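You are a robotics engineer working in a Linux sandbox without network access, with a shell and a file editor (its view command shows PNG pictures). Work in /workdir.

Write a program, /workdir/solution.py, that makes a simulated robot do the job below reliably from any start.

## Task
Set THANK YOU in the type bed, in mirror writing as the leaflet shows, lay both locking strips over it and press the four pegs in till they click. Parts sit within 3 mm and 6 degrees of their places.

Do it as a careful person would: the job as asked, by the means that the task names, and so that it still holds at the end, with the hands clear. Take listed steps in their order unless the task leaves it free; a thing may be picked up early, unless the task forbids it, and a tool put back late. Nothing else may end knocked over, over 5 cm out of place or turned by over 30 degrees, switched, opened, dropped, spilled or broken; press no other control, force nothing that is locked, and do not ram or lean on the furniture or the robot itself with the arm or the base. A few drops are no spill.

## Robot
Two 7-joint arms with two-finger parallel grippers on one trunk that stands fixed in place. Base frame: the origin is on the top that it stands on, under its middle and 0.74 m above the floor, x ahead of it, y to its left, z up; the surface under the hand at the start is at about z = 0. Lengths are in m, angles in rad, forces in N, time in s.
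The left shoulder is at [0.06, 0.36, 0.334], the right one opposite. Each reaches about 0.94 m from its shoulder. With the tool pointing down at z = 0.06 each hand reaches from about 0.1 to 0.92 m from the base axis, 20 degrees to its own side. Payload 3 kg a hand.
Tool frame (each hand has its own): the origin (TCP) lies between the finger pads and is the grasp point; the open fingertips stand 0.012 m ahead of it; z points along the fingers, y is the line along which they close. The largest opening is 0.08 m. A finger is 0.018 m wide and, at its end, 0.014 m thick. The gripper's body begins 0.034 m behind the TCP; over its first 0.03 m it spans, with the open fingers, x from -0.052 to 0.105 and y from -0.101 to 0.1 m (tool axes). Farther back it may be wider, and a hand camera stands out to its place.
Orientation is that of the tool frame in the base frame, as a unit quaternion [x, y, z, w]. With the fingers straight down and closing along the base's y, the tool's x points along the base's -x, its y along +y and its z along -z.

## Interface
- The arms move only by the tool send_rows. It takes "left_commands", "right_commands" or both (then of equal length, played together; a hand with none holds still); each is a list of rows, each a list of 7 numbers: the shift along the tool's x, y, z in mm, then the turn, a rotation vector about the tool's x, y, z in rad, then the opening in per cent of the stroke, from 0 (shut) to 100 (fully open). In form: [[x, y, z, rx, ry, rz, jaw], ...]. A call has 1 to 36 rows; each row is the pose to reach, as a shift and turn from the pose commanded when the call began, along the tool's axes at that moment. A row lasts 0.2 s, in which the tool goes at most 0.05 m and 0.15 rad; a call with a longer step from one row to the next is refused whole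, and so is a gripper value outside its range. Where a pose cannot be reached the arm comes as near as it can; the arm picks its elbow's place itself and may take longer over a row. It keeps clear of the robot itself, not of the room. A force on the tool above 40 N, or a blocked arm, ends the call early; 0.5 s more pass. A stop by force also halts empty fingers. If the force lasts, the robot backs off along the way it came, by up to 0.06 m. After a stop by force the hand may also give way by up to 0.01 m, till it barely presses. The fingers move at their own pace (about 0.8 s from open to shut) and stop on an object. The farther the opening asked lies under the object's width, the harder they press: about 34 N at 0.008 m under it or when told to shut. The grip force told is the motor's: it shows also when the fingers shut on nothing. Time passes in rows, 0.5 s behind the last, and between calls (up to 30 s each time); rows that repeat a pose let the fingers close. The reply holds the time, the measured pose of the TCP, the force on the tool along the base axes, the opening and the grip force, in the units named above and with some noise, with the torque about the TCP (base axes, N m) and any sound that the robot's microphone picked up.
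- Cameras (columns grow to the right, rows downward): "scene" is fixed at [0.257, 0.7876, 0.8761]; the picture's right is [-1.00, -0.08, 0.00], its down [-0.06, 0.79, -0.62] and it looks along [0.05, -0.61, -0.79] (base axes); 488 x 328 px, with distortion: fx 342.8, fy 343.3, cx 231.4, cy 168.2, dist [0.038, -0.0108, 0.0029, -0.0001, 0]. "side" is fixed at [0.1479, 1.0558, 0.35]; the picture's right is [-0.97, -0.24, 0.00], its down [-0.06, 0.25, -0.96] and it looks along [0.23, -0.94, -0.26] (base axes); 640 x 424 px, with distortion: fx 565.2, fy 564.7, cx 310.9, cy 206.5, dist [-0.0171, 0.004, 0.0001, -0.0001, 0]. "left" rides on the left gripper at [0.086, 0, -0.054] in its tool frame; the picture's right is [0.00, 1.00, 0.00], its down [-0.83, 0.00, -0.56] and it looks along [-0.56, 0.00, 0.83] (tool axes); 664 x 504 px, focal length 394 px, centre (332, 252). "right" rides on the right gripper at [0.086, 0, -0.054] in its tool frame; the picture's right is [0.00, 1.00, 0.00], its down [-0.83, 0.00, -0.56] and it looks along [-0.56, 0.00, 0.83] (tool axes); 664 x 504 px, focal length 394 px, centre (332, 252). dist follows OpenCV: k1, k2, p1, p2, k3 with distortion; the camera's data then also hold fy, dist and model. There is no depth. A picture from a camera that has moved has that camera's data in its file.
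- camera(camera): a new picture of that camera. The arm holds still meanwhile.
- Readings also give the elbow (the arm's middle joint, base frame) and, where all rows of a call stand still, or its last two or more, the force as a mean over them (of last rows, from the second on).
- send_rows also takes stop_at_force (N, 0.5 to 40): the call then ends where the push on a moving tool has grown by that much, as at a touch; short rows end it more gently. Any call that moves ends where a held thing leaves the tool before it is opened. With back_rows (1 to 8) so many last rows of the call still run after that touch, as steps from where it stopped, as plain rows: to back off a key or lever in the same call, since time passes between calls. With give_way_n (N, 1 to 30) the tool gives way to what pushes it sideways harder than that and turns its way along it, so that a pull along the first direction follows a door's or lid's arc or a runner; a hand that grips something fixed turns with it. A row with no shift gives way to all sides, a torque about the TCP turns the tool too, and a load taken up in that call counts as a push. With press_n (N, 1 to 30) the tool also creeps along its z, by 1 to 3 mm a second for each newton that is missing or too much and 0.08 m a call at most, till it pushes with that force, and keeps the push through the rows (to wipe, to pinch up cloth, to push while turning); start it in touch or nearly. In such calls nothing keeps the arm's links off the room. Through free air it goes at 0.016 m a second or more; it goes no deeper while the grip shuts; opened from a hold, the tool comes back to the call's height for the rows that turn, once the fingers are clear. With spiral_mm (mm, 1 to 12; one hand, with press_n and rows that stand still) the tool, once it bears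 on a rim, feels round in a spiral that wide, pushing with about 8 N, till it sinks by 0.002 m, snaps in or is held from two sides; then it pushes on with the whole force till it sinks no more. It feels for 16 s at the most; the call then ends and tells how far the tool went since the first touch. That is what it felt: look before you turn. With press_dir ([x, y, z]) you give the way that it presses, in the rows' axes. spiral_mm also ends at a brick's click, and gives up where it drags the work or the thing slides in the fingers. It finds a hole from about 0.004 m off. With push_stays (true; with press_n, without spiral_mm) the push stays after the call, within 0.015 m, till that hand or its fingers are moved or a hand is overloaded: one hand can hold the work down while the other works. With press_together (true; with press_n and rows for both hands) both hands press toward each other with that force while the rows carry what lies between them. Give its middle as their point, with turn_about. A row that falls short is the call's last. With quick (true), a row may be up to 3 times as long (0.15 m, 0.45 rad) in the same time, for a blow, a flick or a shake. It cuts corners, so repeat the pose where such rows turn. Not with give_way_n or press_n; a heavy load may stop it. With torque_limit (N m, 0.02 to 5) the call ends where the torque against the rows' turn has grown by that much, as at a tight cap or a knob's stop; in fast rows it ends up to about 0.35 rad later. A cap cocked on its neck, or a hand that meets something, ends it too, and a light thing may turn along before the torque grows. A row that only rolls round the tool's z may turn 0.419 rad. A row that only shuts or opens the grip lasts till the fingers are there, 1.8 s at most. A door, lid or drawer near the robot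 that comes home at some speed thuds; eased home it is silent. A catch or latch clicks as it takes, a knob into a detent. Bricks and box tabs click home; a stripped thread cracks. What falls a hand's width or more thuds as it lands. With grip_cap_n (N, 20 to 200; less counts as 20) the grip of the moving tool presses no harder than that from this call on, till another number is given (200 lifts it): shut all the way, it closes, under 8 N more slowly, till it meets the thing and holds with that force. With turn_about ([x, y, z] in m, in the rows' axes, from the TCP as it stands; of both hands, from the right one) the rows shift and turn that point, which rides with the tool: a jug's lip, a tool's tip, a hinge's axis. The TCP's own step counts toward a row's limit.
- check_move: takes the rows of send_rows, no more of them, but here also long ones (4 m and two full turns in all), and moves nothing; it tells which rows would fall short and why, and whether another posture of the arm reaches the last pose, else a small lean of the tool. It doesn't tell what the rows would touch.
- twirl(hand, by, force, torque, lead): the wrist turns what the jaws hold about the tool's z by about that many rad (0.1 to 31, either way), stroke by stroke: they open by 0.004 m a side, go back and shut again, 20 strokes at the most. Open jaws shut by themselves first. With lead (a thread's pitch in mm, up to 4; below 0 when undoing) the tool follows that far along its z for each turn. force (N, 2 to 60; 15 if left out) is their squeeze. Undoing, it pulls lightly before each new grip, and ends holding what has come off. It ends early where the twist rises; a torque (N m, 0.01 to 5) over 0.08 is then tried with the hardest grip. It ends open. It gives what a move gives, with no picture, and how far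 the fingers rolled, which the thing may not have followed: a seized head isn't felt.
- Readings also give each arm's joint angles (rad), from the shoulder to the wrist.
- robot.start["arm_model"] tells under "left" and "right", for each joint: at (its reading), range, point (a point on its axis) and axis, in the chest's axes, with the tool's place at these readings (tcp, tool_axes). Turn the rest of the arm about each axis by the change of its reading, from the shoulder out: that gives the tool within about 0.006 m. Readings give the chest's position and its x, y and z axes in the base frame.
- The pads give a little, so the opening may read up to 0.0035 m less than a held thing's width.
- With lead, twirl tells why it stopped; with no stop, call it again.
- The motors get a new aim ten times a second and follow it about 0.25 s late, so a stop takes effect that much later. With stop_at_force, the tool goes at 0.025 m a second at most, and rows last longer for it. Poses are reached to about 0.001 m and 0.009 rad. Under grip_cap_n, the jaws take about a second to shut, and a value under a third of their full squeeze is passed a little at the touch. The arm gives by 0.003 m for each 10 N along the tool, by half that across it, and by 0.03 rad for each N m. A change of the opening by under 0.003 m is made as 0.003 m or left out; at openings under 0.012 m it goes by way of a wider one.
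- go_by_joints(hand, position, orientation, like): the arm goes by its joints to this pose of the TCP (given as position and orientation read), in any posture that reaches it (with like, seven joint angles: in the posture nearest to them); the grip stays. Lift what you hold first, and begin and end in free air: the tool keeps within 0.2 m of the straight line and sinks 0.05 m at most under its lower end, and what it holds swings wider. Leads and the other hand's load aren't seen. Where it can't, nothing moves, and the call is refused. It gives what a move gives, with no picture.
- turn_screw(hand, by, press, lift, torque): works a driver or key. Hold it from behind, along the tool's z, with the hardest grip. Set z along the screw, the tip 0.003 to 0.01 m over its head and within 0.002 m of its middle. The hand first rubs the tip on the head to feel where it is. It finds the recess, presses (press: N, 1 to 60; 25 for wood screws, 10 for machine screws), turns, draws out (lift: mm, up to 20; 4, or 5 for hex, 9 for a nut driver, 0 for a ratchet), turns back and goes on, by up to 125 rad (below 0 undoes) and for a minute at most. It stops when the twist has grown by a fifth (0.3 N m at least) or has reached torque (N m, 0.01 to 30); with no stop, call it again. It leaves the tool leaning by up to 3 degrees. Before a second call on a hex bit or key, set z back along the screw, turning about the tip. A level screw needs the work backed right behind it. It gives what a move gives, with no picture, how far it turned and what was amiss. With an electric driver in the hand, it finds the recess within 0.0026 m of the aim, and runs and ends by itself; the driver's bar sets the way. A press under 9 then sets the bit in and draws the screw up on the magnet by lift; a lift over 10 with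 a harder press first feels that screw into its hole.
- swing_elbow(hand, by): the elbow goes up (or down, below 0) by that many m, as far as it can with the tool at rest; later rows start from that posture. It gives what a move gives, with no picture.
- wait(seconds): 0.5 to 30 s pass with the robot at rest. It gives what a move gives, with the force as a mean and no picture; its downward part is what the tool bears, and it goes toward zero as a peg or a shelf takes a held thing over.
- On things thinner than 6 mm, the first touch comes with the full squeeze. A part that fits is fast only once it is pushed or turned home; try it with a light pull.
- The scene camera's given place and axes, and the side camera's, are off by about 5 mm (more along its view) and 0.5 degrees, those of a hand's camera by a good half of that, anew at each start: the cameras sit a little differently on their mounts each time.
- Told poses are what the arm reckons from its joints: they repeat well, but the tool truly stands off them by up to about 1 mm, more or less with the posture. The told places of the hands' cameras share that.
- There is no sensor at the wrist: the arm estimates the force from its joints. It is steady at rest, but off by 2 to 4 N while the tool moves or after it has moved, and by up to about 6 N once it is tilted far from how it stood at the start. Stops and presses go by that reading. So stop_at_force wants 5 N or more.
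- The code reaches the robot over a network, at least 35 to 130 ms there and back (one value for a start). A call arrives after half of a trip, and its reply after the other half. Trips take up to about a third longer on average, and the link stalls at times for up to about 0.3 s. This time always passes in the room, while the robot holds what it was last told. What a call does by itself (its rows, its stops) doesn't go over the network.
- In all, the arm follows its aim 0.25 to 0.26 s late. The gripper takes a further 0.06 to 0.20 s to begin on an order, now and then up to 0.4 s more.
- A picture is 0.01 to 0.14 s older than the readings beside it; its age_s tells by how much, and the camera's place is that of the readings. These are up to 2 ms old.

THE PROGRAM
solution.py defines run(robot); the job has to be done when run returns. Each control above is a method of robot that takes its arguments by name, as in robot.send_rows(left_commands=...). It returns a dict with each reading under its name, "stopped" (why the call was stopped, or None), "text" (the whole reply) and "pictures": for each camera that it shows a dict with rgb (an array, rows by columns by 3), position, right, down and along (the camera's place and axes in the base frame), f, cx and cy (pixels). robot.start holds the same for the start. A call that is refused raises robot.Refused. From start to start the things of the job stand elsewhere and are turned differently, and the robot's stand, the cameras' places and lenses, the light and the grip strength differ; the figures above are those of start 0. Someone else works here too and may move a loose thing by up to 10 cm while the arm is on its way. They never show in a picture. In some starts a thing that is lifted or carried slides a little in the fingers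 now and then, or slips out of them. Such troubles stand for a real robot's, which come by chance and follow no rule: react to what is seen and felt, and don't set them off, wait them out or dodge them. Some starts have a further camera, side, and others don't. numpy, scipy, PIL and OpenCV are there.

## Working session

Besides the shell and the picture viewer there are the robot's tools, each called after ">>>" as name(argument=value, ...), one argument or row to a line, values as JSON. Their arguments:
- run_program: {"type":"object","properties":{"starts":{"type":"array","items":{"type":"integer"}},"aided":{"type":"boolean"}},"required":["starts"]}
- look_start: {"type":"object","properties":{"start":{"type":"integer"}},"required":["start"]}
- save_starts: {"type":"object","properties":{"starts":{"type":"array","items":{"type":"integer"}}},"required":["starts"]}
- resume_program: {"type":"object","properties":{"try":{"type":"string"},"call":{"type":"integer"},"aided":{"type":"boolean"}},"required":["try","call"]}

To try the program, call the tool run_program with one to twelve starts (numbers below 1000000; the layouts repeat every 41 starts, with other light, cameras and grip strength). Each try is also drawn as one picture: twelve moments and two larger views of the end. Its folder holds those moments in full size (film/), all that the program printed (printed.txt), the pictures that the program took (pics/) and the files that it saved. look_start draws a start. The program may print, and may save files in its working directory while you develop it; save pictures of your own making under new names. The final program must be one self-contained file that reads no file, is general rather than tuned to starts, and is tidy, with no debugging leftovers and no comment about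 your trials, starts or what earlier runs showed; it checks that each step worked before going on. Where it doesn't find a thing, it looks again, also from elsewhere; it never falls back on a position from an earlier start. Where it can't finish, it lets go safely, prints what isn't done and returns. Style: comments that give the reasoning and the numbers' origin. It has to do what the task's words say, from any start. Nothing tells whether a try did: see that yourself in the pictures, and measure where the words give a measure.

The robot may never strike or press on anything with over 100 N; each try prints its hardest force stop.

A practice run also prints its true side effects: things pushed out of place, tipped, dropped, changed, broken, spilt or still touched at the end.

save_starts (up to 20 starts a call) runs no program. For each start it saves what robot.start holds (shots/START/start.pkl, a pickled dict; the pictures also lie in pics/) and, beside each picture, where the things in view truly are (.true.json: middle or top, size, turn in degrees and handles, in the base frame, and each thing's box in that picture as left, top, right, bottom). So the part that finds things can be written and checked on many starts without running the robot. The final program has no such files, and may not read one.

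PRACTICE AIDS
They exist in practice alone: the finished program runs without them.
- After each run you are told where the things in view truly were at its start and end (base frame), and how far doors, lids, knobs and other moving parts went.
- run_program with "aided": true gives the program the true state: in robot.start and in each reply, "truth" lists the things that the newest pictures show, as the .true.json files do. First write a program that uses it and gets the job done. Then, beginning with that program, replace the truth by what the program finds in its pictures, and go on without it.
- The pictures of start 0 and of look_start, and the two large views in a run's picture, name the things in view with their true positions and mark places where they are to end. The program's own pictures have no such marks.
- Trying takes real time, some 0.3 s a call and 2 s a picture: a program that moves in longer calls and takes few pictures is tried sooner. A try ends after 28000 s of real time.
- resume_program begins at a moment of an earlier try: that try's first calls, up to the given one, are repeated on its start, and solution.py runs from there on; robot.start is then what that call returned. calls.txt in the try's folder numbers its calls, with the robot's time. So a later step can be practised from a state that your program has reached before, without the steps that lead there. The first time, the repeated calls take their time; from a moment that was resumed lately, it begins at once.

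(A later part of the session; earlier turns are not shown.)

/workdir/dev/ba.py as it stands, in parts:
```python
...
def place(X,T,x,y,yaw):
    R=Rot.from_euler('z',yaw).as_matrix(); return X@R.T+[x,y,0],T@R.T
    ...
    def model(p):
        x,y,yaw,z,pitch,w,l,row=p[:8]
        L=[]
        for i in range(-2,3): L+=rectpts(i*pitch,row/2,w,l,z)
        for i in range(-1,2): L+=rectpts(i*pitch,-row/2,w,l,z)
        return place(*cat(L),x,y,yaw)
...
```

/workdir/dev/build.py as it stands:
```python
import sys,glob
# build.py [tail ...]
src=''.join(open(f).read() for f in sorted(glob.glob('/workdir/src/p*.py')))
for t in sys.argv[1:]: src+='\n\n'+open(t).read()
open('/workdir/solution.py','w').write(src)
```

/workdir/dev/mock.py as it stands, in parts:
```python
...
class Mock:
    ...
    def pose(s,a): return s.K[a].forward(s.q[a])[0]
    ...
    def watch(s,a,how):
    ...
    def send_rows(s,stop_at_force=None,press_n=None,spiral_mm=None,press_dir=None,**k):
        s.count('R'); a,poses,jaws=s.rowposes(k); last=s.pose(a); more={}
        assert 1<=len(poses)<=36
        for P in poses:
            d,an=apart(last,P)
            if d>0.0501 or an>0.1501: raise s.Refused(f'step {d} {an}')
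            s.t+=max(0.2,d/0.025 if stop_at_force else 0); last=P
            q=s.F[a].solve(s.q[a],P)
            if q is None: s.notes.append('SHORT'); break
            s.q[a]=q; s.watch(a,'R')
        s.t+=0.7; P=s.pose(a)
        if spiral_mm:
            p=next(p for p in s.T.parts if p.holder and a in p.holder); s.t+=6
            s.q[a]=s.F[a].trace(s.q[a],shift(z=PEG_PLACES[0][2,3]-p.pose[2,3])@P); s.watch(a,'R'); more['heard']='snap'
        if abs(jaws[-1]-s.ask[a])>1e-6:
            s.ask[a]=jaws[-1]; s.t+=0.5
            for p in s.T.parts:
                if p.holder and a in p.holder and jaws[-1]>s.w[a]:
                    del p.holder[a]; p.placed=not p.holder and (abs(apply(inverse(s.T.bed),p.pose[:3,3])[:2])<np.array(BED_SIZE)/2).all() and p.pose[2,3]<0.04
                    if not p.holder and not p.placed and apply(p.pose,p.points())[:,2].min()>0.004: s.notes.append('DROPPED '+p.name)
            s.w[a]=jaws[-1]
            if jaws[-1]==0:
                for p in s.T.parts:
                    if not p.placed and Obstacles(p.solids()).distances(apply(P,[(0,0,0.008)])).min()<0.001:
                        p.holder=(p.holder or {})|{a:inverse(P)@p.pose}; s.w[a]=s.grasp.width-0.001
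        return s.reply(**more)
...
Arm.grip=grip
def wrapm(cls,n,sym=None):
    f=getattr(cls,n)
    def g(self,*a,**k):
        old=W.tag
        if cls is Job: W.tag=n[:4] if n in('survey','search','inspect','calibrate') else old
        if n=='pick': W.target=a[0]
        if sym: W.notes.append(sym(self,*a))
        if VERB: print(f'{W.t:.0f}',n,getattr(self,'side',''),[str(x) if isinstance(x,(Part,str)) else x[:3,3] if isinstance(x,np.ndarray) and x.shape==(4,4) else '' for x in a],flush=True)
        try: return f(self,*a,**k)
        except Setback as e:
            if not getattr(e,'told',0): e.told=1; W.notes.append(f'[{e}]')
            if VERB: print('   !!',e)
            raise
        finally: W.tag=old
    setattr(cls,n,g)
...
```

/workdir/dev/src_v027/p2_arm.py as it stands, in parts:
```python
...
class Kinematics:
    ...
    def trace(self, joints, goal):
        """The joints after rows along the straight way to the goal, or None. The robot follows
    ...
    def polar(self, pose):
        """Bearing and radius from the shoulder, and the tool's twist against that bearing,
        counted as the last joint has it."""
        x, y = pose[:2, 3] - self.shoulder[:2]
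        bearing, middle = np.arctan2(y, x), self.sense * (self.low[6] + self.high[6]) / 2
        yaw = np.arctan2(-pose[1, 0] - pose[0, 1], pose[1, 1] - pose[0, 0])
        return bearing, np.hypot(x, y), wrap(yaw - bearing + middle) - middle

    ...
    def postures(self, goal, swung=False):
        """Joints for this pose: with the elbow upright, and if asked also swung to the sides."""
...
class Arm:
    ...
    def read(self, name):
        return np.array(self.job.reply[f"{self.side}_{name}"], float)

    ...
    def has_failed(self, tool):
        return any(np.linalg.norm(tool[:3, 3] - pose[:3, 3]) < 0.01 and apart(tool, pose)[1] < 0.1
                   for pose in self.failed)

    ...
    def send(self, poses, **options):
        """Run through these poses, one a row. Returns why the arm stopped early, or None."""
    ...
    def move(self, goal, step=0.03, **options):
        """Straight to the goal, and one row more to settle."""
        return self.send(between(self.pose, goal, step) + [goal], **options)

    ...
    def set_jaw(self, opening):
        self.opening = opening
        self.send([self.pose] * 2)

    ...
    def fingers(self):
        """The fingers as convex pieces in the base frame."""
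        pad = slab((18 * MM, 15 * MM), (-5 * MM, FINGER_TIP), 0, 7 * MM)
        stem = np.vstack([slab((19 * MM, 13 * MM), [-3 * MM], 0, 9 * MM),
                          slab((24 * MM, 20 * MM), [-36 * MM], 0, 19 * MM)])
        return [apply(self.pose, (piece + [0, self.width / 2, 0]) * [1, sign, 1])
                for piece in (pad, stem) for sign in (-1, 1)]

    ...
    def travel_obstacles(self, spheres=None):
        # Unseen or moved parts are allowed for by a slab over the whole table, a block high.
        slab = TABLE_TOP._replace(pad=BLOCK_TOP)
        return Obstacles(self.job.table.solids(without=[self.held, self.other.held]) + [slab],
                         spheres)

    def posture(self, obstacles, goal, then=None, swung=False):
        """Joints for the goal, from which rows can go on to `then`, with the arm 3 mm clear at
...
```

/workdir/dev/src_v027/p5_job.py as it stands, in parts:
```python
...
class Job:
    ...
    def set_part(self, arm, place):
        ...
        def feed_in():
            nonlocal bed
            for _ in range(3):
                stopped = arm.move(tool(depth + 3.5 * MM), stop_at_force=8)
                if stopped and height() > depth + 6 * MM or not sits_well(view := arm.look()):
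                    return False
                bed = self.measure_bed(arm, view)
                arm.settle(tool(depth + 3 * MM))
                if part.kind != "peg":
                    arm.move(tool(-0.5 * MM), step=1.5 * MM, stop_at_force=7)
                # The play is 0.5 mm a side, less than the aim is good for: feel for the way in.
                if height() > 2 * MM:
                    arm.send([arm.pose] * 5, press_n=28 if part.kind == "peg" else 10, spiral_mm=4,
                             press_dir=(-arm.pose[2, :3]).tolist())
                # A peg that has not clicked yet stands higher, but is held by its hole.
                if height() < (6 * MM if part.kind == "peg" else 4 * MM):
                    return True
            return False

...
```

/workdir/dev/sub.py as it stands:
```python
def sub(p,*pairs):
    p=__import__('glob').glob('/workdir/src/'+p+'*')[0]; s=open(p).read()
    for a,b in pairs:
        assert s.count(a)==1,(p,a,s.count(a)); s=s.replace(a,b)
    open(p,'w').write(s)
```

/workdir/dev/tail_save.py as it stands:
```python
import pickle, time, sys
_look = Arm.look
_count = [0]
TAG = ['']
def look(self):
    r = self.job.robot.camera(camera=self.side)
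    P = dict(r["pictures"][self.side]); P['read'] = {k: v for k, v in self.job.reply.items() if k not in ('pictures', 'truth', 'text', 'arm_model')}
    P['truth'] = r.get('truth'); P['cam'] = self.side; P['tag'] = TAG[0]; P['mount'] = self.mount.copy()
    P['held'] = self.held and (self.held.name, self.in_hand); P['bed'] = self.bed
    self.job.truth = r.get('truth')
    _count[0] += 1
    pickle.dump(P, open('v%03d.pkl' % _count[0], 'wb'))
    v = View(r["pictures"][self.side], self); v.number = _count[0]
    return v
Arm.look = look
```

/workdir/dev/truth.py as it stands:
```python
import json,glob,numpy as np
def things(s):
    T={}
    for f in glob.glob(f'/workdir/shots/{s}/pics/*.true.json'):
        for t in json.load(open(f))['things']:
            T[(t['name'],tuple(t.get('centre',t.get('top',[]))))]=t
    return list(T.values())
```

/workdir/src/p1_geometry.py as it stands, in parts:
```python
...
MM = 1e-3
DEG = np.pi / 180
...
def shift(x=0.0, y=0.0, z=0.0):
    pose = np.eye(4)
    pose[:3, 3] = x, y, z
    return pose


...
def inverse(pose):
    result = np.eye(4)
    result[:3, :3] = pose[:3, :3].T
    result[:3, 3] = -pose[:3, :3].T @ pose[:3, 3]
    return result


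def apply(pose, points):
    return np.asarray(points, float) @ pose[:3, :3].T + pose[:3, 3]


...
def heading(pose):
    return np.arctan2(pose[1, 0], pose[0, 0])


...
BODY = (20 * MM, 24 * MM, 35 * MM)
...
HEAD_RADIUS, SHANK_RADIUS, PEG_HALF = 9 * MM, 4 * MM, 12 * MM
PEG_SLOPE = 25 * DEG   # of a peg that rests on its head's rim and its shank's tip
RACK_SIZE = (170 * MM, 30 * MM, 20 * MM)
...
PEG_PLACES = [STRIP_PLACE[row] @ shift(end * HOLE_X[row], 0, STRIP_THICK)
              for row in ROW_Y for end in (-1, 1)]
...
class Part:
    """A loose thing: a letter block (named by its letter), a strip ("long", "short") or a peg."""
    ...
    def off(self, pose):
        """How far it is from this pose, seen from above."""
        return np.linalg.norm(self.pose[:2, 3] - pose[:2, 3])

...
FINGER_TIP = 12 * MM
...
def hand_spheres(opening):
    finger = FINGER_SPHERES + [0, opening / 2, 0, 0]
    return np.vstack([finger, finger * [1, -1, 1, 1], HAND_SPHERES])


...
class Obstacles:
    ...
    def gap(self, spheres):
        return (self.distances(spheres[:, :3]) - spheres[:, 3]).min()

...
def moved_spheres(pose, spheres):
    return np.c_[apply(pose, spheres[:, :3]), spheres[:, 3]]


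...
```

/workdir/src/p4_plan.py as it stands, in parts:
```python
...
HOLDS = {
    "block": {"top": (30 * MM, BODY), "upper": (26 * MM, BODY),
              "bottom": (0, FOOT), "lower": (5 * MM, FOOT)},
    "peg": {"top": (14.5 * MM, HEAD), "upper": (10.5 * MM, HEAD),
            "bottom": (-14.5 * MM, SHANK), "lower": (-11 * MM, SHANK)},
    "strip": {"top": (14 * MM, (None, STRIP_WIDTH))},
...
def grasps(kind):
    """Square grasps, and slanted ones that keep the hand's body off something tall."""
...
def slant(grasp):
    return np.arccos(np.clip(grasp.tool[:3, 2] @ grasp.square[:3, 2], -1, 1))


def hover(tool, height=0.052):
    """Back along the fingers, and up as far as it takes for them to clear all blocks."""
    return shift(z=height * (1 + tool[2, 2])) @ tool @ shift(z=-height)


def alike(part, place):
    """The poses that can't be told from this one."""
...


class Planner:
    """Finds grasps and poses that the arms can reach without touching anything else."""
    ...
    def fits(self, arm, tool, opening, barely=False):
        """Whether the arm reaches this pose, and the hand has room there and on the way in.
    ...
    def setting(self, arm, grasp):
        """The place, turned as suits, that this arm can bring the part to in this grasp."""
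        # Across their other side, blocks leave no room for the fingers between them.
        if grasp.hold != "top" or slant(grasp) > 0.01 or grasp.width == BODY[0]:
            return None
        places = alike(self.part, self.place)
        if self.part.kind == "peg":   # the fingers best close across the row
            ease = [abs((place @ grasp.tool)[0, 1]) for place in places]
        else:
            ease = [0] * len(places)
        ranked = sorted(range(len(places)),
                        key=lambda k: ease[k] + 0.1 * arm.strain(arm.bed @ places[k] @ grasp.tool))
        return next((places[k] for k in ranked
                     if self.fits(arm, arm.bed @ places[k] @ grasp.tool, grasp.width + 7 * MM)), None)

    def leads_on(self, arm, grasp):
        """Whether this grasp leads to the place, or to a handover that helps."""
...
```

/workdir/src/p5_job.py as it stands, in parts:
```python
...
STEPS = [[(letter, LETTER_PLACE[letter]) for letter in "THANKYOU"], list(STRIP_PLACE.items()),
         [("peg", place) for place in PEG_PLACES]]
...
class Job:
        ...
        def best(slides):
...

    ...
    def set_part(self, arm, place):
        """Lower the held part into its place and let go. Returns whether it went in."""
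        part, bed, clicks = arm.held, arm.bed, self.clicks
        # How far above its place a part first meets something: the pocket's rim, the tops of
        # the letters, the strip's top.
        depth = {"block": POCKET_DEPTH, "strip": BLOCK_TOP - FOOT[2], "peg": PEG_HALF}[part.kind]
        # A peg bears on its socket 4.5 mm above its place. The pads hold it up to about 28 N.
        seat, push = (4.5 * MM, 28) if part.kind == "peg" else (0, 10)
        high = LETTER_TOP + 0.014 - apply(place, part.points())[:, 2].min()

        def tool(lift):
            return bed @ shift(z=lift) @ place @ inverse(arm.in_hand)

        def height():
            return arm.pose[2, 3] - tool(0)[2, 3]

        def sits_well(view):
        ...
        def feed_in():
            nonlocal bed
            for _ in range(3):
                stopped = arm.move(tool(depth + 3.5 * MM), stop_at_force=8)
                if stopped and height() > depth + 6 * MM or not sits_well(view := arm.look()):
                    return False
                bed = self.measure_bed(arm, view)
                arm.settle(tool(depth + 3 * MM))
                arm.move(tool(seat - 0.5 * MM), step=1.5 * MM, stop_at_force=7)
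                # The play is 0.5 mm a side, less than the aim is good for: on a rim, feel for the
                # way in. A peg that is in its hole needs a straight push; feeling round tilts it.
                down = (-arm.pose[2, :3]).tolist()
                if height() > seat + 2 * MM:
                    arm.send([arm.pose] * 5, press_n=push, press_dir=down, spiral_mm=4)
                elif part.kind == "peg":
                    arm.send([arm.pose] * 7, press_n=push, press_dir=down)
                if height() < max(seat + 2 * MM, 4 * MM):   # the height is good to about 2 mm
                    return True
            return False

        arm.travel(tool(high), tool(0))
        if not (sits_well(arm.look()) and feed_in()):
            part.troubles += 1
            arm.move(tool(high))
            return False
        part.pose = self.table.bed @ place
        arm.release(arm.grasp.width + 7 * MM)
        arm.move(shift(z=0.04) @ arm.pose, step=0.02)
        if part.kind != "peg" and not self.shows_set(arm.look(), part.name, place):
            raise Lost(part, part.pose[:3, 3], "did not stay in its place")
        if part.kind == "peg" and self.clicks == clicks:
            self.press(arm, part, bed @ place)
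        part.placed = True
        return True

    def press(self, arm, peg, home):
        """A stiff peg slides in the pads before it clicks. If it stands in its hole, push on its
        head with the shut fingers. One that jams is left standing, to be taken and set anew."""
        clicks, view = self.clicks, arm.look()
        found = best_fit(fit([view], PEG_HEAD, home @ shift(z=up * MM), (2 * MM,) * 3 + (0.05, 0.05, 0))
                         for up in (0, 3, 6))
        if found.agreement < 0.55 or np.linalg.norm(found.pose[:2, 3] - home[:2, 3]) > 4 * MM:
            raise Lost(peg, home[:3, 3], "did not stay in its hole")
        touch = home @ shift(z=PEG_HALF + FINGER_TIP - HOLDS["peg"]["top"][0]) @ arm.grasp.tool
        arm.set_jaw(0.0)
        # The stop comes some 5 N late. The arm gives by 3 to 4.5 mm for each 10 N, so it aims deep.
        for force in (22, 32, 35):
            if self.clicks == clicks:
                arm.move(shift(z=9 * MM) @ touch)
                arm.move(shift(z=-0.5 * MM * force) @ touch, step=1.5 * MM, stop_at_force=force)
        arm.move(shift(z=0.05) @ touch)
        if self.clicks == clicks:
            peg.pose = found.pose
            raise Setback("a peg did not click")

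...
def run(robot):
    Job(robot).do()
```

```bash
cd /workdir; python - <<'E'
exec(open('dev/sub.py').read())
sub('p5',
('''        # A peg bears on its socket 4.5 mm above its place. The pads hold it up to about 28 N.
        seat, push = (4.5 * MM, 28) if part.kind == "peg" else (0, 10)
''','''        seat = PEG_SNAP if part.kind == "peg" else 0
'''),
('''                # The play is 0.5 mm a side, less than the aim is good for: on a rim, feel for the
                # way in. A peg that is in its hole needs a straight push; feeling round tilts it.
                down = (-arm.pose[2, :3]).tolist()
                if height() > seat + 2 * MM:
                    arm.send([arm.pose] * 5, press_n=push, press_dir=down, spiral_mm=4)
                elif part.kind == "peg":
                    arm.send([arm.pose] * 7, press_n=push, press_dir=down)
                if height() < max(seat + 2 * MM, 4 * MM):   # the height is good to about 2 mm
''','''                # The play is 0.5 mm a side, less than the aim is good for: feel for the way in.
                if height() > seat + 2 * MM:
                    arm.send([arm.pose] * 5, press_n=11, spiral_mm=4, press_dir=(-arm.pose[2, :3]).tolist())
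                if height() < seat + 3.5 * MM:   # the part's height in the pads is good to 2 mm
'''),
('''        """A stiff peg slides in the pads before it clicks. If it stands in its hole, push on its
        head with the shut fingers. One that jams is left standing, to be taken and set anew."""
''','''        """A peg would slide and swivel in the pads, so the shut fingers push on its head.
        One that jams is left standing, to be taken and set anew."""
'''),
('''        touch = home @ shift(z=PEG_HALF + FINGER_TIP - HOLDS["peg"]["top"][0]) @ arm.grasp.tool
        arm.set_jaw(0.0)
        # The stop comes some 5 N late. The arm gives by 3 to 4.5 mm for each 10 N, so it aims deep.
        for force in (22, 32, 35):
            if self.clicks == clicks:
                arm.move(shift(z=9 * MM) @ touch)
                arm.move(shift(z=-0.5 * MM * force) @ touch, step=1.5 * MM, stop_at_force=force)
        arm.move(shift(z=0.05) @ touch)
''','''        touch = home @ shift(z=PEG_SNAP + PEG_HALF + FINGER_TIP - HOLDS["peg"]["top"][0]) @ arm.grasp.tool
        # For each 10 N from below the arm gives by 3 to 4.5 mm, and 0.3 times that away from its
        # shoulder. So a straight push aims deep and as much inward. The stop comes some 5 N late.
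        bearing = arm.model.polar(touch)[0]
        way = -np.array([0.3 * np.cos(bearing), 0.3 * np.sin(bearing), 1])
        arm.set_jaw(0.0)
        for force in (22, 30, 35):
            if self.clicks == clicks:
                arm.move(shift(*-5 * MM * way) @ touch)
                arm.move(shift(*(PEG_SNAP + 0.5 * MM * force) * way) @ touch, step=1.5 * MM,
                         stop_at_force=force)
        arm.move(shift(z=0.045) @ touch)
'''))
sub('p1',('''PEG_SLOPE = 25''','''PEG_SNAP = 4.5 * MM    # how far above its place a peg first bears on its socket
PEG_SLOPE = 25'''))
s=open('dev/mock.py').read()
print(s[s.index('def wrapm'):])
E
```

```text
def wrapm(cls,n,sym=None):
    f=getattr(cls,n)
    def g(self,*a,**k):
        old=W.tag
        if cls is Job: W.tag=n[:4] if n in('survey','search','inspect','calibrate') else old
        if n=='pick': W.target=a[0]
        if sym: W.notes.append(sym(self,*a))
        if VERB: print(f'{W.t:.0f}',n,getattr(self,'side',''),[str(x) if isinstance(x,(Part,str)) else x[:3,3] if isinstance(x,np.ndarray) and x.shape==(4,4) else '' for x in a],flush=True)
        try: return f(self,*a,**k)
        except Setback as e:
            if not getattr(e,'told',0): e.told=1; W.notes.append(f'[{e}]')
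            if VERB: print('   !!',e)
            raise
        finally: W.tag=old
    setattr(cls,n,g)
for n in('survey','inspect','calibrate','pick','set_part','hand_over','bring'): wrapm(Job,n)
wrapm(Job,'search',lambda s,n,*a:'SEARCH'+n+'G'*(not a)); wrapm(Job,'put_down',lambda s,a,p:'~'+a.held.name); wrapm(Arm,'travel'); wrapm(Arm,'park')
def play(k,flip,rate):
    global W
    W=Mock(k,flip,rate); t=time.process_time()
    import io,contextlib
    out=io.StringIO()
    try:
        with contextlib.redirect_stdout(sys.stdout if VERB else out): run(W)
    except Exception: traceback.print_exc()
    ok=sum(p.placed for p in W.T.parts)
    print(k,'OK' if ok==14 and out.getvalue().startswith('Done') else 'FAIL '+out.getvalue(),f't{W.t:.0f} cpu{time.process_time()-t:.0f}',' '.join(f'{a}{b}' for a,b in W.n.items() if a not in 'C'),'|',' '.join(f'{a}:{b[0]*1000:.0f}'+f'@{b[1]:.0f}'*int(b[0]<0.008) for a,b in W.worst.items()),'|',' '.join(W.notes),('missing',W.missing) if W.missing else '',flush=True)
if __name__=='__main__':
    for k in map(int,sys.argv[3:]) if len(sys.argv)>3 else range(41): play(k,int(sys.argv[1]),float(sys.argv[2]))
```

```bash
cd /workdir; python - <<'E'
s=open('dev/mock.py').read()
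s=s.replace('''        if spiral_mm:
            p=next(p for p in s.T.parts if p.holder and a in p.holder); s.t+=6
            s.q[a]=s.F[a].trace(s.q[a],shift(z=PEG_PLACES[0][2,3]-p.pose[2,3])@P); s.watch(a,'R'); more['heard']='snap'
''','''        if (stop_at_force or 0)>20:
            p=min(s.T.parts,key=lambda p:p.off(P)); p.pose[2,3]=PEG_PLACES[0][2,3]; more['heard']='snap'
''')
open('dev/mock.py','w').write(s)
E
export OMP_NUM_THREADS=1; (python dev/mock.py 1 0.03 $(seq 0 2 40) > /tmp/m0.txt 2>&1 &  python dev/mock.py 1 0.03 $(seq 1 2 17) $(seq 21 2 39) > /tmp/m1.txt 2>&1; wait); cat /tmp/m0.txt /tmp/m1.txt | sort -n | cut -c1-330 | sed -E 's/ (J|R|P|Pcali|Psurv|Pinsp|Psear)[0-9]+//g'
```

```text
  ret = ret.dtype.type(ret / rcount)
  return _methods._mean(a, axis=axis, dtype=dtype,
 t911 cpu43 | J arm:17 J hand:12 J other:13 R arm:20 J load:14 | MOVE peg ~N MOVE N ~K ~Y ~O MOVE peg [a peg is no longer where it was] SEARCHpeg [the right hand has no free way to [-0.07 -0.19  0.17]] [the right hand has no free way to [-0.03 -0.16  0.2 ]] [the right hand has no free
numpy/_core/_methods.py:144: RuntimeWarning: invalid value encountered in divide
numpy/_core/fromnumeric.py:3860: RuntimeWarning: Mean of empty slice.
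0 OK t856 cpu26 | J arm:4@355 J hand:9 J other:25 R arm:4@366 J load:9 | ~Y ~O MOVE U ~U ~peg ~peg MOVE peg MOVE peg [a peg is no longer where it was] SEARCHpeg MOVE peg ~peg 
1 OK t909 cpu31 | J arm:16 J hand:10 J other:6@44 R arm:10 J load:14 | MOVE Y ~H ~A ~K ~U SLIP peg [a peg slipped out of the left hand] SEARCHpeg MOVE peg ~peg ~peg ~peg SLIP peg [a peg slipped out of the left hand] SEARCHpeg 
2 OK t900 cpu33 | J arm:19 J hand:15 J other:29 R arm:10 J load:15 | SLIP H [block H slipped out of the left hand] SEARCHH ~A MOVE K ~K ~Y MOVE O ~U SLIP U [block U slipped out of the left hand] SEARCHU MOVE U MOVE short ~peg SLIP peg [a peg slipped out of the right hand] SEARCHpeg ~pe
3 OK t877 cpu30 | J arm:13 J hand:14 J other:42 R arm:5@277 J load:14 | ~T ~N ~K ~Y ~O SLIP peg [a peg slipped out of the left hand] SEARCHpeg ~peg ~peg 
4 OK t820 cpu25 | J arm:27 J hand:19 J other:37 R arm:30 J load:14 | MOVE T ~H ~K ~O ~U SLIP U [block U slipped out of the left hand] SEARCHU ~U ~short SLIP short [the short strip slipped out of the left hand] SEARCHshort ~short 
5 OK t809 cpu25 | J arm:7@168 J hand:15 J other:-10@152 R arm:6@167 J load:14 | MOVE peg ~A ~Y ~O ~U MOVE short MOVE peg [a peg is no longer where it was] SEARCHpeg MOVE peg [a peg is no longer where it was] SEARCHpeg 
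6 OK t694 cpu18 | J arm:52 J hand:9 J other:41 R arm:52 J load:14 | MOVE O SLIP H [block H slipped out of the right hand] SEARCHH ~N ~long ~peg 
7 OK t815 cpu22 | J arm:4@80 J hand:2@397 J other:34 R arm:4@82 J load:14 | SLIP H [block H slipped out of the right hand] SEARCHH ~H ~U ~long ~short SLIP short [the short strip slipped out of the left hand] SEARCHshort SLIP peg [a peg slipped out of the right hand] SEARCHpeg 
8 OK t696 cpu18 | J arm:56 J hand:7@424 J other:43 R arm:44 J load:15 | SLIP A [block A slipped out of the right hand] SEARCHA MOVE short MOVE short MOVE peg SLIP peg [a peg slipped out of the left hand] SEARCHpeg [a peg is no longer where it was] SEARCHpeg 
9 OK t758 cpu19 | J arm:42 J hand:18 J other:20 R arm:43 J load:15 | SLIP H [block H slipped out of the right hand] SEARCHH SLIP N [block N slipped out of the right hand] SEARCHN MOVE N ~N ~Y ~U 
10 OK t773 cpu23 | J arm:21 J hand:14 J other:25 R arm:10 J load:14 | ~T MOVE N ~N ~peg ~peg 
11 OK t689 cpu18 | J arm:7@85 J hand:4@85 J other:31 R arm:7@88 J load:14 | ~T ~peg 
12 OK t695 cpu18 | J arm:23 J hand:15 J other:51 R arm:13 J load:14 | ~K SHORT ~Y [the left hand missed the long strip] ~long 
13 OK t774 cpu21 | J arm:38 J hand:5@74 J other:41 R arm:38 J load:15 | SLIP T [block T slipped out of the right hand] SEARCHT ~T ~K ~U ~short ~peg SLIP peg [a peg slipped out of the right hand] SEARCHpeg MOVE peg 
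14 OK t664 cpu18 | J arm:44 J hand:4@191 J other:29 R arm:40 J load:14 | ~K ~peg 
15 OK t836 cpu24 | J arm:3@81 J hand:3@608 J other:30 R arm:3@84 J load:14 | ~T MOVE N ~K ~O ~U SLIP short [the short strip slipped out of the left hand] SEARCHshort ~peg MOVE peg [a peg is no longer where it was] SEARCHpeg ~peg 
16 OK t812 cpu22 | J arm:15 J hand:15 J other:42 R arm:4@758 J load:14 | ~T ~A ~O ~peg SLIP peg [a peg slipped out of the right hand] SEARCHpeg ~peg ~peg 
17 OK t741 cpu18 | J arm:26 J hand:8 J other:43 R arm:26 J load:14 | SLIP T [block T slipped out of the left hand] SEARCHT ~T ~A ~K ~Y 
18 OK t745 cpu22 | J arm:32 J hand:18 J other:37 R arm:30 J load:14 | ~A MOVE Y MOVE O ~O SLIP peg [a peg slipped out of the left hand] SEARCHpeg 
20 OK t846 cpu23 | J arm:18 J hand:11 J other:41 R arm:8@383 J load:14 | MOVE N ~H SLIP N [block N slipped out of the left hand] SEARCHN MOVE N [block N is no longer where it was] SEARCHN MOVE U ~Y MOVE long ~short MOVE peg SLIP peg [a peg slipped out of the right hand] SEARCHpeg [a p
21 OK t1105 cpu50 | J arm:18 J hand:4@850 J other:48 R arm:7@871 J load:15 | MOVE A ~T ~A ~K MOVE O [block O is no longer where it was] SEARCHO ~U ~short MOVE peg [a peg is no longer where it was] SEARCHpeg ~peg MOVE peg [a peg is no longer where it was] SEARCHpeg ~peg ~peg SLIP peg [
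22 OK t880 cpu29 | J arm:10 J hand:15 J other:-8@257 R arm:20 J load:14 | ~T MOVE K [block K is no longer where it was] SEARCHK ~K ~O MOVE peg SLIP peg [a peg slipped out of the right hand] SEARCHpeg [a peg is no longer where it was] SEARCHpeg ~peg 
23 OK t728 cpu19 | J arm:16 J hand:14 J other:38 R arm:4@300 J load:14 | MOVE N ~K SLIP short [the short strip slipped out of the left hand] SEARCHshort ~short SLIP peg [a peg slipped out of the right hand] SEARCHpeg MOVE peg 
24 OK t676 cpu19 | J arm:31 J hand:8 J other:51 R arm:19 J load:14 | ~U ~peg 
25 OK t763 cpu21 | J arm:31 J hand:17 J other:14 R arm:19 J load:15 | MOVE short ~T ~O SLIP O [block O slipped out of the left hand] SEARCHO ~U SLIP peg [a peg slipped out of the right hand] SEARCHpeg MOVE peg [a peg is no longer where it was] SEARCHpeg 
26 OK t669 cpu18 | J arm:19 J hand:11 J other:-5@54 R arm:19 J load:15 | MOVE peg [a peg is no longer where it was] SEARCHpeg MOVE peg 
27 OK t668 cpu15 | J arm:8 J hand:18 J other:40 R arm:8 J load:14 | ~K SLIP O [block O slipped out of the left hand] SEARCHO ~U 
28 OK t752 cpu22 | J arm:24 J hand:15 J other:-5@53 R arm:13 J load:15 | MOVE peg ~A SLIP A [block A slipped out of the right hand] SEARCHA ~A MOVE peg [a peg is no longer where it was] SEARCHpeg ~peg 
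29 OK t617 cpu16 | J arm:7@137 J hand:2@234 J other:-10@149 R arm:7@140 J load:14 | MOVE K 
30 OK t845 cpu21 | J arm:28 J hand:2@488 J other:40 R arm:17 J load:14 | ~T MOVE N ~Y SLIP long [the long strip slipped out of the left hand] SEARCHlong SLIP short [the short strip slipped out of the right hand] SEARCHshort ~short MOVE peg SLIP peg [a peg slipped out of the right hand
31 OK t705 cpu18 | J arm:28 J hand:13 J other:43 R arm:28 J load:15 | SLIP peg [a peg slipped out of the right hand] SEARCHpeg 
32 OK t757 cpu20 | J arm:27 J hand:16 J other:41 R arm:17 J load:15 | ~H MOVE N ~N ~K ~peg ~peg SLIP peg [a peg slipped out of the right hand] SEARCHpeg ~peg 
33 OK t776 cpu21 | J arm:8@663 J hand:5@663 J other:-5@54 R arm:8@665 J load:15 | ~U SLIP peg [a peg slipped out of the left hand] SEARCHpeg SLIP peg [a peg slipped out of the right hand] SEARCHpeg MOVE peg [a peg is no longer where it was] SEARCHpeg MOVE peg 
34 OK t831 cpu20 | J arm:25 J hand:11 J other:38 R arm:32 J load:15 | SHORT ~H ~A SLIP A [block A slipped out of the left hand] SEARCHA SLIP A [block A slipped out of the left hand] SEARCHA ~A ~K ~O ~peg SLIP peg [a peg slipped out of the right hand] SEARCHpeg ('missing', ['O'])
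35 OK t793 cpu20 | J arm:17 J hand:3@0 J other:46 R arm:17 J load:14 | MOVE peg SLIP T [block T slipped out of the left hand] SEARCHT ~H ~Y ~O SLIP short [the short strip slipped out of the left hand] SEARCHshort ~peg SLIP peg [a peg slipped out of the left hand] SEARCHpeg 
36 OK t904 cpu28 | J arm:32 J hand:14 J other:6@42 R arm:30 J load:14 | MOVE peg ~N SLIP N [block N slipped out of the left hand] SEARCHN ~N MOVE N ~N MOVE K ~K ~Y ~peg MOVE peg [a peg is no longer where it was] SEARCHpeg 
37 OK t840 cpu23 | J arm:37 J hand:15 J other:-5@62 R arm:37 J load:15 | MOVE N MOVE peg [a peg is no longer where it was] SEARCHpeg MOVE peg SLIP peg [a peg slipped out of the right hand] SEARCHpeg ~peg SLIP peg [a peg slipped out of the left hand] SEARCHpeg ~peg SLIP peg [a peg slip
38 OK t786 cpu22 | J arm:21 J hand:-0@4 J other:37 R arm:11 J load:14 | ~T ~H SLIP H [block H slipped out of the right hand] SEARCHH ~K SLIP O [block O slipped out of the left hand] SEARCHO ~O ~U 
39 FAIL Not done (a peg is not in its place: no hand can get at the place). Still to be set: a peg.
40 OK t923 cpu24 | J arm:22 J hand:11 J other:51 R arm:15 J load:14 | MOVE A ~H ~Y ~O SLIP U [block U slipped out of the left hand] SEARCHU ~U ~peg SLIP peg [a peg slipped out of the right hand] SEARCHpeg SLIP peg [a peg slipped out of the right hand] SEARCHpeg SLIP peg [a peg slipped
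```

```bash
cd /workdir; grep -A6 "^39" /tmp/m1.txt | cut -c1-2500; export OMP_NUM_THREADS=1; V=1 python dev/mock.py 1 0.03 39 2>&1 | grep -v "travel\|park" | tail -50 | cut -c1-200
```

```text
39 FAIL Not done (a peg is not in its place: no hand can get at the place). Still to be set: a peg.
 t911 cpu43 J244 P202 Pcali6 Psurv41 R215 Pinsp5 Psear10 | J arm:17 J hand:12 J other:13 R arm:20 J load:14 | MOVE peg ~N MOVE N ~K ~Y ~O MOVE peg [a peg is no longer where it was] SEARCHpeg [the right hand has no free way to [-0.07 -0.19  0.17]] [the right hand has no free way to [-0.03 -0.16  0.2 ]] [the right hand has no free way to [-0.05 -0.2   0.19]] [no hand can get at the place] [a peg is not in its place: no hand can get at the place] MOVE peg MOVE peg [no hand can get at the place] [a peg is not in its place: no hand can get at the place] MOVE peg [no hand can get at the place] [a peg is not in its place: no hand can get at the place] 
391 pick  ['block O', array([ 0.   , -0.029,  0.012])]
412 set_part  ['', array([ 0.   , -0.029,  0.012])]
423 bring  ['U', array([-0.03 , -0.029,  0.012])]
423 pick  ['block U', array([-0.03 , -0.029,  0.012])]
436 set_part  ['', array([-0.03 , -0.029,  0.012])]
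448 inspect  ['']
457 bring  ['long', array([0.   , 0.029, 0.026])]
457 pick  ['the long strip', array([0.   , 0.029, 0.026])]
469 set_part  ['', array([0.   , 0.029, 0.026])]
484 bring  ['short', array([ 0.   , -0.029,  0.026])]
484 pick  ['the short strip', array([ 0.   , -0.029,  0.026])]
501 set_part  ['', array([ 0.   , -0.029,  0.026])]
514 inspect  ['']
520 bring  ['peg', array([-0.09 ,  0.029,  0.034])]
520 pick  ['a peg', array([-0.09 ,  0.029,  0.034])]
532 hand_over  ['', array([-0.09 ,  0.029,  0.034])]
553 set_part  ['', array([-0.09 ,  0.029,  0.034])]
581 bring  ['peg', array([0.09 , 0.029, 0.034])]
581 pick  ['a peg', array([0.09 , 0.029, 0.034])]
   !! a peg is no longer where it was
594 search  ['peg', '']
   !! the right hand has no free way to [-0.07 -0.19  0.17]
   !! the right hand has no free way to [-0.03 -0.16  0.2 ]
   !! the right hand has no free way to [-0.05 -0.2   0.19]
661 pick  ['a peg', array([0.09 , 0.029, 0.034])]
673 hand_over  ['', array([0.09 , 0.029, 0.034])]
695 set_part  ['', array([0.09 , 0.029, 0.034])]
715 bring  ['peg', array([-0.06 , -0.029,  0.034])]
715 pick  ['a peg', array([-0.06 , -0.029,  0.034])]
   !! no hand can get at the place
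   !! a peg is not in its place: no hand can get at the place
715 bring  ['peg', array([ 0.06 , -0.029,  0.034])]
715 pick  ['a peg', array([ 0.06 , -0.029,  0.034])]
734 hand_over  ['', array([ 0.06 , -0.029,  0.034])]
757 set_part  ['', array([ 0.06 , -0.029,  0.034])]
782 inspect  ['']
788 survey  []
843 bring  ['peg', array([-0.06 , -0.029,  0.034])]
843 pick  ['a peg', array([-0.06 , -0.029,  0.034])]
   !! no hand can get at the place
   !! a peg is not in its place: no hand can get at the place
843 inspect  ['']
847 survey  []
901 bring  ['peg', array([-0.06 , -0.029,  0.034])]
901 pick  ['a peg', array([-0.06 , -0.029,  0.034])]
   !! no hand can get at the place
   !! a peg is not in its place: no hand can get at the place
901 inspect  ['']
Not done (a peg is not in its place: no hand can get at the place). Still to be set: a peg.
39 FAIL  t911 cpu39 J244 P202 Pcali6 Psurv41 R215 Pinsp5 Psear10 | J arm:17 J hand:12 J other:13 R arm:20 J load:14 | MOVE peg ~N MOVE N ~K ~Y ~O MOVE peg [a peg is no longer where it was] SEARCHpeg [
```

```bash
cd /workdir; cat > /tmp/a.py <<'E'
import sys; sys.argv=['x']
exec(open('dev/mock.py').read().split("if __name__")[0])
_p=Planner.picking
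def picking(self):
    try: return _p(self)
    except Unreachable:
        for p in self.table.parts: print(p.name,p.placed,apply(inverse(self.table.bed),p.pose[:3,3])*1000)
        g=grasps('peg')[0]
        for arm in self.arms:
            for pl in alike(self.part,self.place)[::3]:
                tool=arm.bed@pl@g.tool; hand=hand_spheres(g.width+0.007)
                print(arm.side,round(heading(pl)/DEG),[round(self.obstacles.gap(moved_spheres(hover(tool,h),hand))*1000,1) for h in (0,.02,.052)],arm.posture(self.room,hover(tool),tool) is not None, arm.has_failed(tool))
        sys.exit()
Planner.picking=picking
VERB=0
W=Mock(39,1,0.03); run(W)
E
OMP_NUM_THREADS=1 python /tmp/a.py 2>&1 | tail -42 | sed 's/np.float64//g'
```

```text
H True [30. 29. 12.]
peg False [370.  56.   9.]
peg False [332.695 -11.904   9.   ]
T True [60. 29. 12.]
A True [ 0. 29. 12.]
short True [  0. -29.  26.]
peg True [-90.  29.  34.]
long True [ 0. 29. 26.]
K True [-60.  29.  12.]
E False [-260.  -25.    0.]
Y True [ 30. -29.  12.]
O True [  0. -29.  12.]
N True [-30.  29.  12.]
U True [-30. -29.  12.]
peg True [90. 29. 34.]
left 0 [(2.5), (14.3), (22.6)] False False
left 30 [(2.5), (8.5), (32.9)] False False
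left 60 [(-6.8), (6.5), (18.4)] False False
left 90 [(-7.0), (6.5), (15.3)] False False
left 120 [(-6.8), (6.5), (38.5)] False False
left 150 [(2.5), (8.5), (24.4)] False False
left 180 [(2.5), (14.3), (22.6)] False False
left -150 [(2.5), (8.5), (39.0)] False False
left -120 [(-6.8), (6.5), (38.5)] False False
left -90 [(-7.0), (6.5), (38.5)] False False
left -60 [(-6.8), (6.5), (38.5)] False False
left -30 [(2.5), (8.5), (24.4)] False False
right 0 [(2.5), (14.3), (22.6)] False False
right 30 [(2.5), (8.5), (32.9)] False False
right 60 [(-6.8), (6.5), (18.4)] False False
right 90 [(-7.0), (6.5), (15.3)] False False
right 120 [(-6.8), (6.5), (38.5)] False False
right 150 [(2.5), (8.5), (24.4)] False False
right 180 [(2.5), (14.3), (22.6)] False False
right -150 [(2.5), (8.5), (39.0)] False False
right -120 [(-6.8), (6.5), (38.5)] False False
right -90 [(-7.0), (6.5), (38.5)] False False
right -60 [(-6.8), (6.5), (38.5)] False False
right -30 [(2.5), (8.5), (24.4)] False False
```

```bash
cd /workdir; cat > /tmp/a.py <<'E'
import sys; sys.argv=['x']
exec(open('dev/mock.py').read().split("if __name__")[0])
for k in range(41):
    W=Mock(k,1,0.0); job=Job(W); T=job.table; T.bed,T.leaflet=W.T.bed,W.T.leaflet
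    for a in job.arms: a.bed=T.bed
    room=job.arms[0].travel_obstacles(); row=[]
    for name,place in sum(STEPS,[]):
        part=Part(name,np.eye(4)); best=(-99,'')
        for g in grasps(part.kind):
            if g.hold!='top' or slant(g)>0.01 or g.width==BODY[0] or (name=='peg' and g is not grasps('peg')[0]): continue
            for pl in (alike(part,place)[::18] if name=='peg' else alike(part,place)):
                tool=T.bed@pl@g.tool
                for arm in job.arms:
                    for q in arm.model.postures(hover(tool)):
                        q2=arm.model.trace(q,tool)
                        if q2 is not None: best=max(best,(min(arm.model.gap(room,q),arm.model.gap(room,q2))*1000,arm.side[0]))
        row.append(f'{best[1]}{best[0]:.0f}')
    if min(float(r.lstrip('lr')) for r in row)<15: print(k,T.bed[:2,3],round(heading(T.bed)/DEG),job.arms[0].model.shoulder,' '.join(row))
E
OMP_NUM_THREADS=1 python /tmp/a.py 2>&1 | tail -42
```

```text
39 [0.31 0.25] -90 [0.06  0.36  0.334] r67 r67 r67 r51 r36 r61 r39 r17 r67 r67 r23 r67 r-3 r67
```

```bash
cd /workdir; python - <<'E'
exec(open('dev/sub.py').read())
sub('p4',
('''        return next((places[k] for k in ranked
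                     if self.fits(arm, arm.bed @ places[k] @ grasp.tool, grasp.width + 7 * MM)), None)
''','''        return next((places[k] for k in ranked
                     if self.fits(arm, arm.bed @ places[k] @ grasp.tool, grasp.width + 7 * MM,
                                  barely=self.part.troubles > 0)), None)
'''))
sub('p5',
('''                part.troubles += 1
                reason = setback
                break
''','''                part.troubles += 1
                reason = setback
                if part.troubles > 1:
                    break
'''))
E
export OMP_NUM_THREADS=1; python dev/mock.py 1 0.0 39 2>&1 | cut -c1-400; python dev/build.py dev/tail_save.py dev/tail_log.py
```

```text
39 OK t769 cpu23 J168 P170 Pcali6 Psurv13 R234 Pinsp3 | J arm:7@676 J hand:12 J other:13 R arm:4@694 J load:14 | ~N ~K ~Y ~O [no hand can get at the place] 
```

>>> run_program(
  starts=[7,10,5],
)

```text
start 7: the program ran to its end; ended at 883 s after 597 calls; force stops 0; side effects: none; picture: runs/030_start7/film.png
truly, at the start (base frame, m): letter t block middle [0.301, 0.327, 0.019], turned 171.0 degrees; letter h block middle [0.506, -0.179, 0.019], turned 157.0 degrees; letter a block middle [0.469, 0.35, 0.019], turned -98.0 degrees; letter n block middle [0.189, 0.048, 0.019], turned -14.0 degrees; letter k block middle [0.509, 0.188, 0.019], turned -174.0 degrees; long locking strip middle [0.076, 0.209, 0.004], turned 5.0 degrees; letter y block middle [0.339, -0.132, 0.019], turned -140.0 degrees; letter o block middle [0.328, 0.255, 0.019], turned 86.0 degrees; letter u block middle [0.238, -0.255, 0.019], turned 64.0 degrees; short locking strip middle [0.413, 0.153, 0.004], turned 93.0 degrees; locking peg middle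 [0.161, -0.007, 0.009], turned 139.0 degrees; locking peg middle [0.489, -0.07, 0.009], turned -49.0 degrees; locking peg middle [0.465, 0.063, 0.009], turned -72.0 degrees; locking peg middle [0.283, -0.206, 0.009], turned -169.0 degrees; letter e block middle [0.285, 0.41, 0.019], turned -75.0 degrees; leaflet middle [0.664, 0.1, 0.133], turned -90.0 degrees
truly, at the end (base frame, m): letter t block middle [0.339, 0.04, 0.031], turned -90.0 degrees; letter h block middle [0.339, 0.07, 0.031], turned -90.0 degrees; letter a block middle [0.339, 0.1, 0.031], turned -90.0 degrees; letter n block middle [0.339, 0.13, 0.031], turned 90.0 degrees; letter k block middle [0.339, 0.16, 0.031], turned -90.0 degrees; long locking strip middle [0.339, 0.1, 0.03], turned 90.0 degrees; letter y block middle [0.281, 0.07, 0.031], turned -90.0 degrees; letter o block middle [0.281, 0.1, 0.031], turned 90.0 degrees; letter u block middle [0.281, 0.13, 0.031], turned -90.0 degrees; short locking strip middle [0.281, 0.1, 0.03], turned 90.0 degrees; locking peg middle [0.339, 0.01, 0.035], turned 92.0 degrees; locking peg middle [0.281, 0.04, 0.034], turned -93.0 degrees; locking peg middle [0.281, 0.16, 0.034], turned 101.0 degrees; locking peg middle [0.339, 0.19, 0.034], turned 88.0 degrees; letter e block middle [0.285, 0.41, 0.019], turned -75.0 degrees
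Done: THANK YOU is set, both strips lie over it and all four pegs clicked.

start 10: the program ran to its end; ended at 1007 s after 673 calls; force stops 0; side effects: none; picture: runs/030_start10/film.png
truly, at the start (base frame, m): letter t block middle [0.147, 0.163, 0.019], turned 133.0 degrees; letter h block middle [0.164, 0.028, 0.019], turned -15.0 degrees; letter a block middle [0.405, 0.236, 0.019], turned -23.0 degrees; letter n block middle [0.14, -0.169, 0.019], turned -79.0 degrees; letter k block middle [0.328, 0.319, 0.019], turned 179.0 degrees; long locking strip middle [0.301, 0.519, 0.004], turned -5.0 degrees; letter y block middle [0.302, -0.029, 0.019], turned 105.0 degrees; letter o block middle [0.156, 0.083, 0.019], turned 160.0 degrees; letter u block middle [0.428, 0.028, 0.019], turned 71.0 degrees; short locking strip middle [0.419, 0.17, 0.004], turned -2.0 degrees; locking peg middle [0.358, -0.204, 0.009], turned 25.0 degrees; locking peg middle [0.337, -0.086, 0.009], turned -166.0 degrees; locking peg middle [0.447, 0.079, 0.009], turned 20.0 degrees; locking peg middle [0.089, 0.013, 0.009], turned 43.0 degrees; leaflet middle [0.614, 0.15, 0.133], turned -90.0 degrees; letter e block middle [0.235, 0.46, 0.019], turned -75.0 degrees
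truly, at the end (base frame, m): letter t block middle [0.289, 0.09, 0.031], turned -90.0 degrees; letter h block middle [0.289, 0.12, 0.031], turned -90.0 degrees; letter a block middle [0.289, 0.15, 0.031], turned -90.0 degrees; letter n block middle [0.289, 0.18, 0.031], turned 90.0 degrees; letter k block middle [0.289, 0.21, 0.031], turned -90.0 degrees; long locking strip middle [0.289, 0.15, 0.03], turned -90.0 degrees; letter y block middle [0.231, 0.12, 0.031], turned -90.0 degrees; letter o block middle [0.231, 0.15, 0.031], turned 90.0 degrees; letter u block middle [0.231, 0.18, 0.031], turned -90.0 degrees; short locking strip middle [0.231, 0.15, 0.03], turned 90.0 degrees; locking peg middle [0.231, 0.09, 0.034], turned 90.0 degrees; locking peg middle [0.289, 0.24, 0.034], turned 103.0 degrees; locking peg middle [0.231, 0.21, 0.034], turned 164.0 degrees; locking peg middle [0.289, 0.06, 0.034], turned -106.0 degrees; letter e block middle [0.235, 0.46, 0.019], turned -75.0 degrees
Done: THANK YOU is set, both strips lie over it and all four pegs clicked.

start 5: the program ran to its end; ended at 1002 s after 685 calls; force stops 0; side effects: none; picture: runs/030_start5/film.png
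truly, at the start (base frame, m): letter t block middle [0.453, 0.28, 0.019], turned 166.0 degrees; letter h block middle [0.431, 0.209, 0.019], turned -22.0 degrees; letter a block middle [0.286, 0.355, 0.019], turned 115.0 degrees; letter n block middle [0.343, -0.25, 0.019], turned 143.0 degrees; letter k block middle [0.349, 0.338, 0.019], turned 87.0 degrees; long locking strip middle [0.473, 0.486, 0.004], turned 175.0 degrees; letter y block middle [0.5, -0.051, 0.019], turned -111.0 degrees; letter o block middle [0.532, 0.162, 0.019], turned 82.0 degrees; letter u block middle [0.125, 0.032, 0.019], turned -47.0 degrees; short locking strip middle [0.431, 0.067, 0.004], turned 118.0 degrees; locking peg middle [0.524, -0.187, 0.009], turned -74.0 degrees; locking peg middle [0.517, 0.052, 0.009], turned 136.0 degrees; locking peg middle [0.523, -0.099, 0.009], turned 82.0 degrees; locking peg middle [0.375, -0.085, 0.009], turned -15.0 degrees; leaflet middle [0.664, 0.089, 0.133], turned -90.0 degrees; carton of blank cards middle [0.69, -0.52, 0.035], turned -83.0 degrees
truly, at the end (base frame, m): letter t block middle [0.339, 0.04, 0.031], turned -90.0 degrees; letter h block middle [0.339, 0.07, 0.031], turned -90.0 degrees; letter a block middle [0.339, 0.1, 0.031], turned -90.0 degrees; letter n block middle [0.339, 0.13, 0.031], turned 90.0 degrees; letter k block middle [0.339, 0.16, 0.031], turned -90.0 degrees; long locking strip middle [0.339, 0.1, 0.03], turned 90.0 degrees; letter y block middle [0.281, 0.07, 0.031], turned -90.0 degrees; letter o block middle [0.281, 0.1, 0.031], turned -90.0 degrees; letter u block middle [0.281, 0.13, 0.031], turned -90.0 degrees; short locking strip middle [0.281, 0.1, 0.03], turned 90.0 degrees; locking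 peg middle [0.281, 0.04, 0.034], turned -95.0 degrees; locking peg middle [0.339, 0.19, 0.034], turned 77.0 degrees; locking peg middle [0.281, 0.16, 0.034], turned 70.0 degrees; locking peg middle [0.339, 0.01, 0.034], turned -86.0 degrees; letter e block middle [0.285, 0.41, 0.019], turned -75.0 degrees
Done: THANK YOU is set, both strips lie over it and all four pegs clicked.
```

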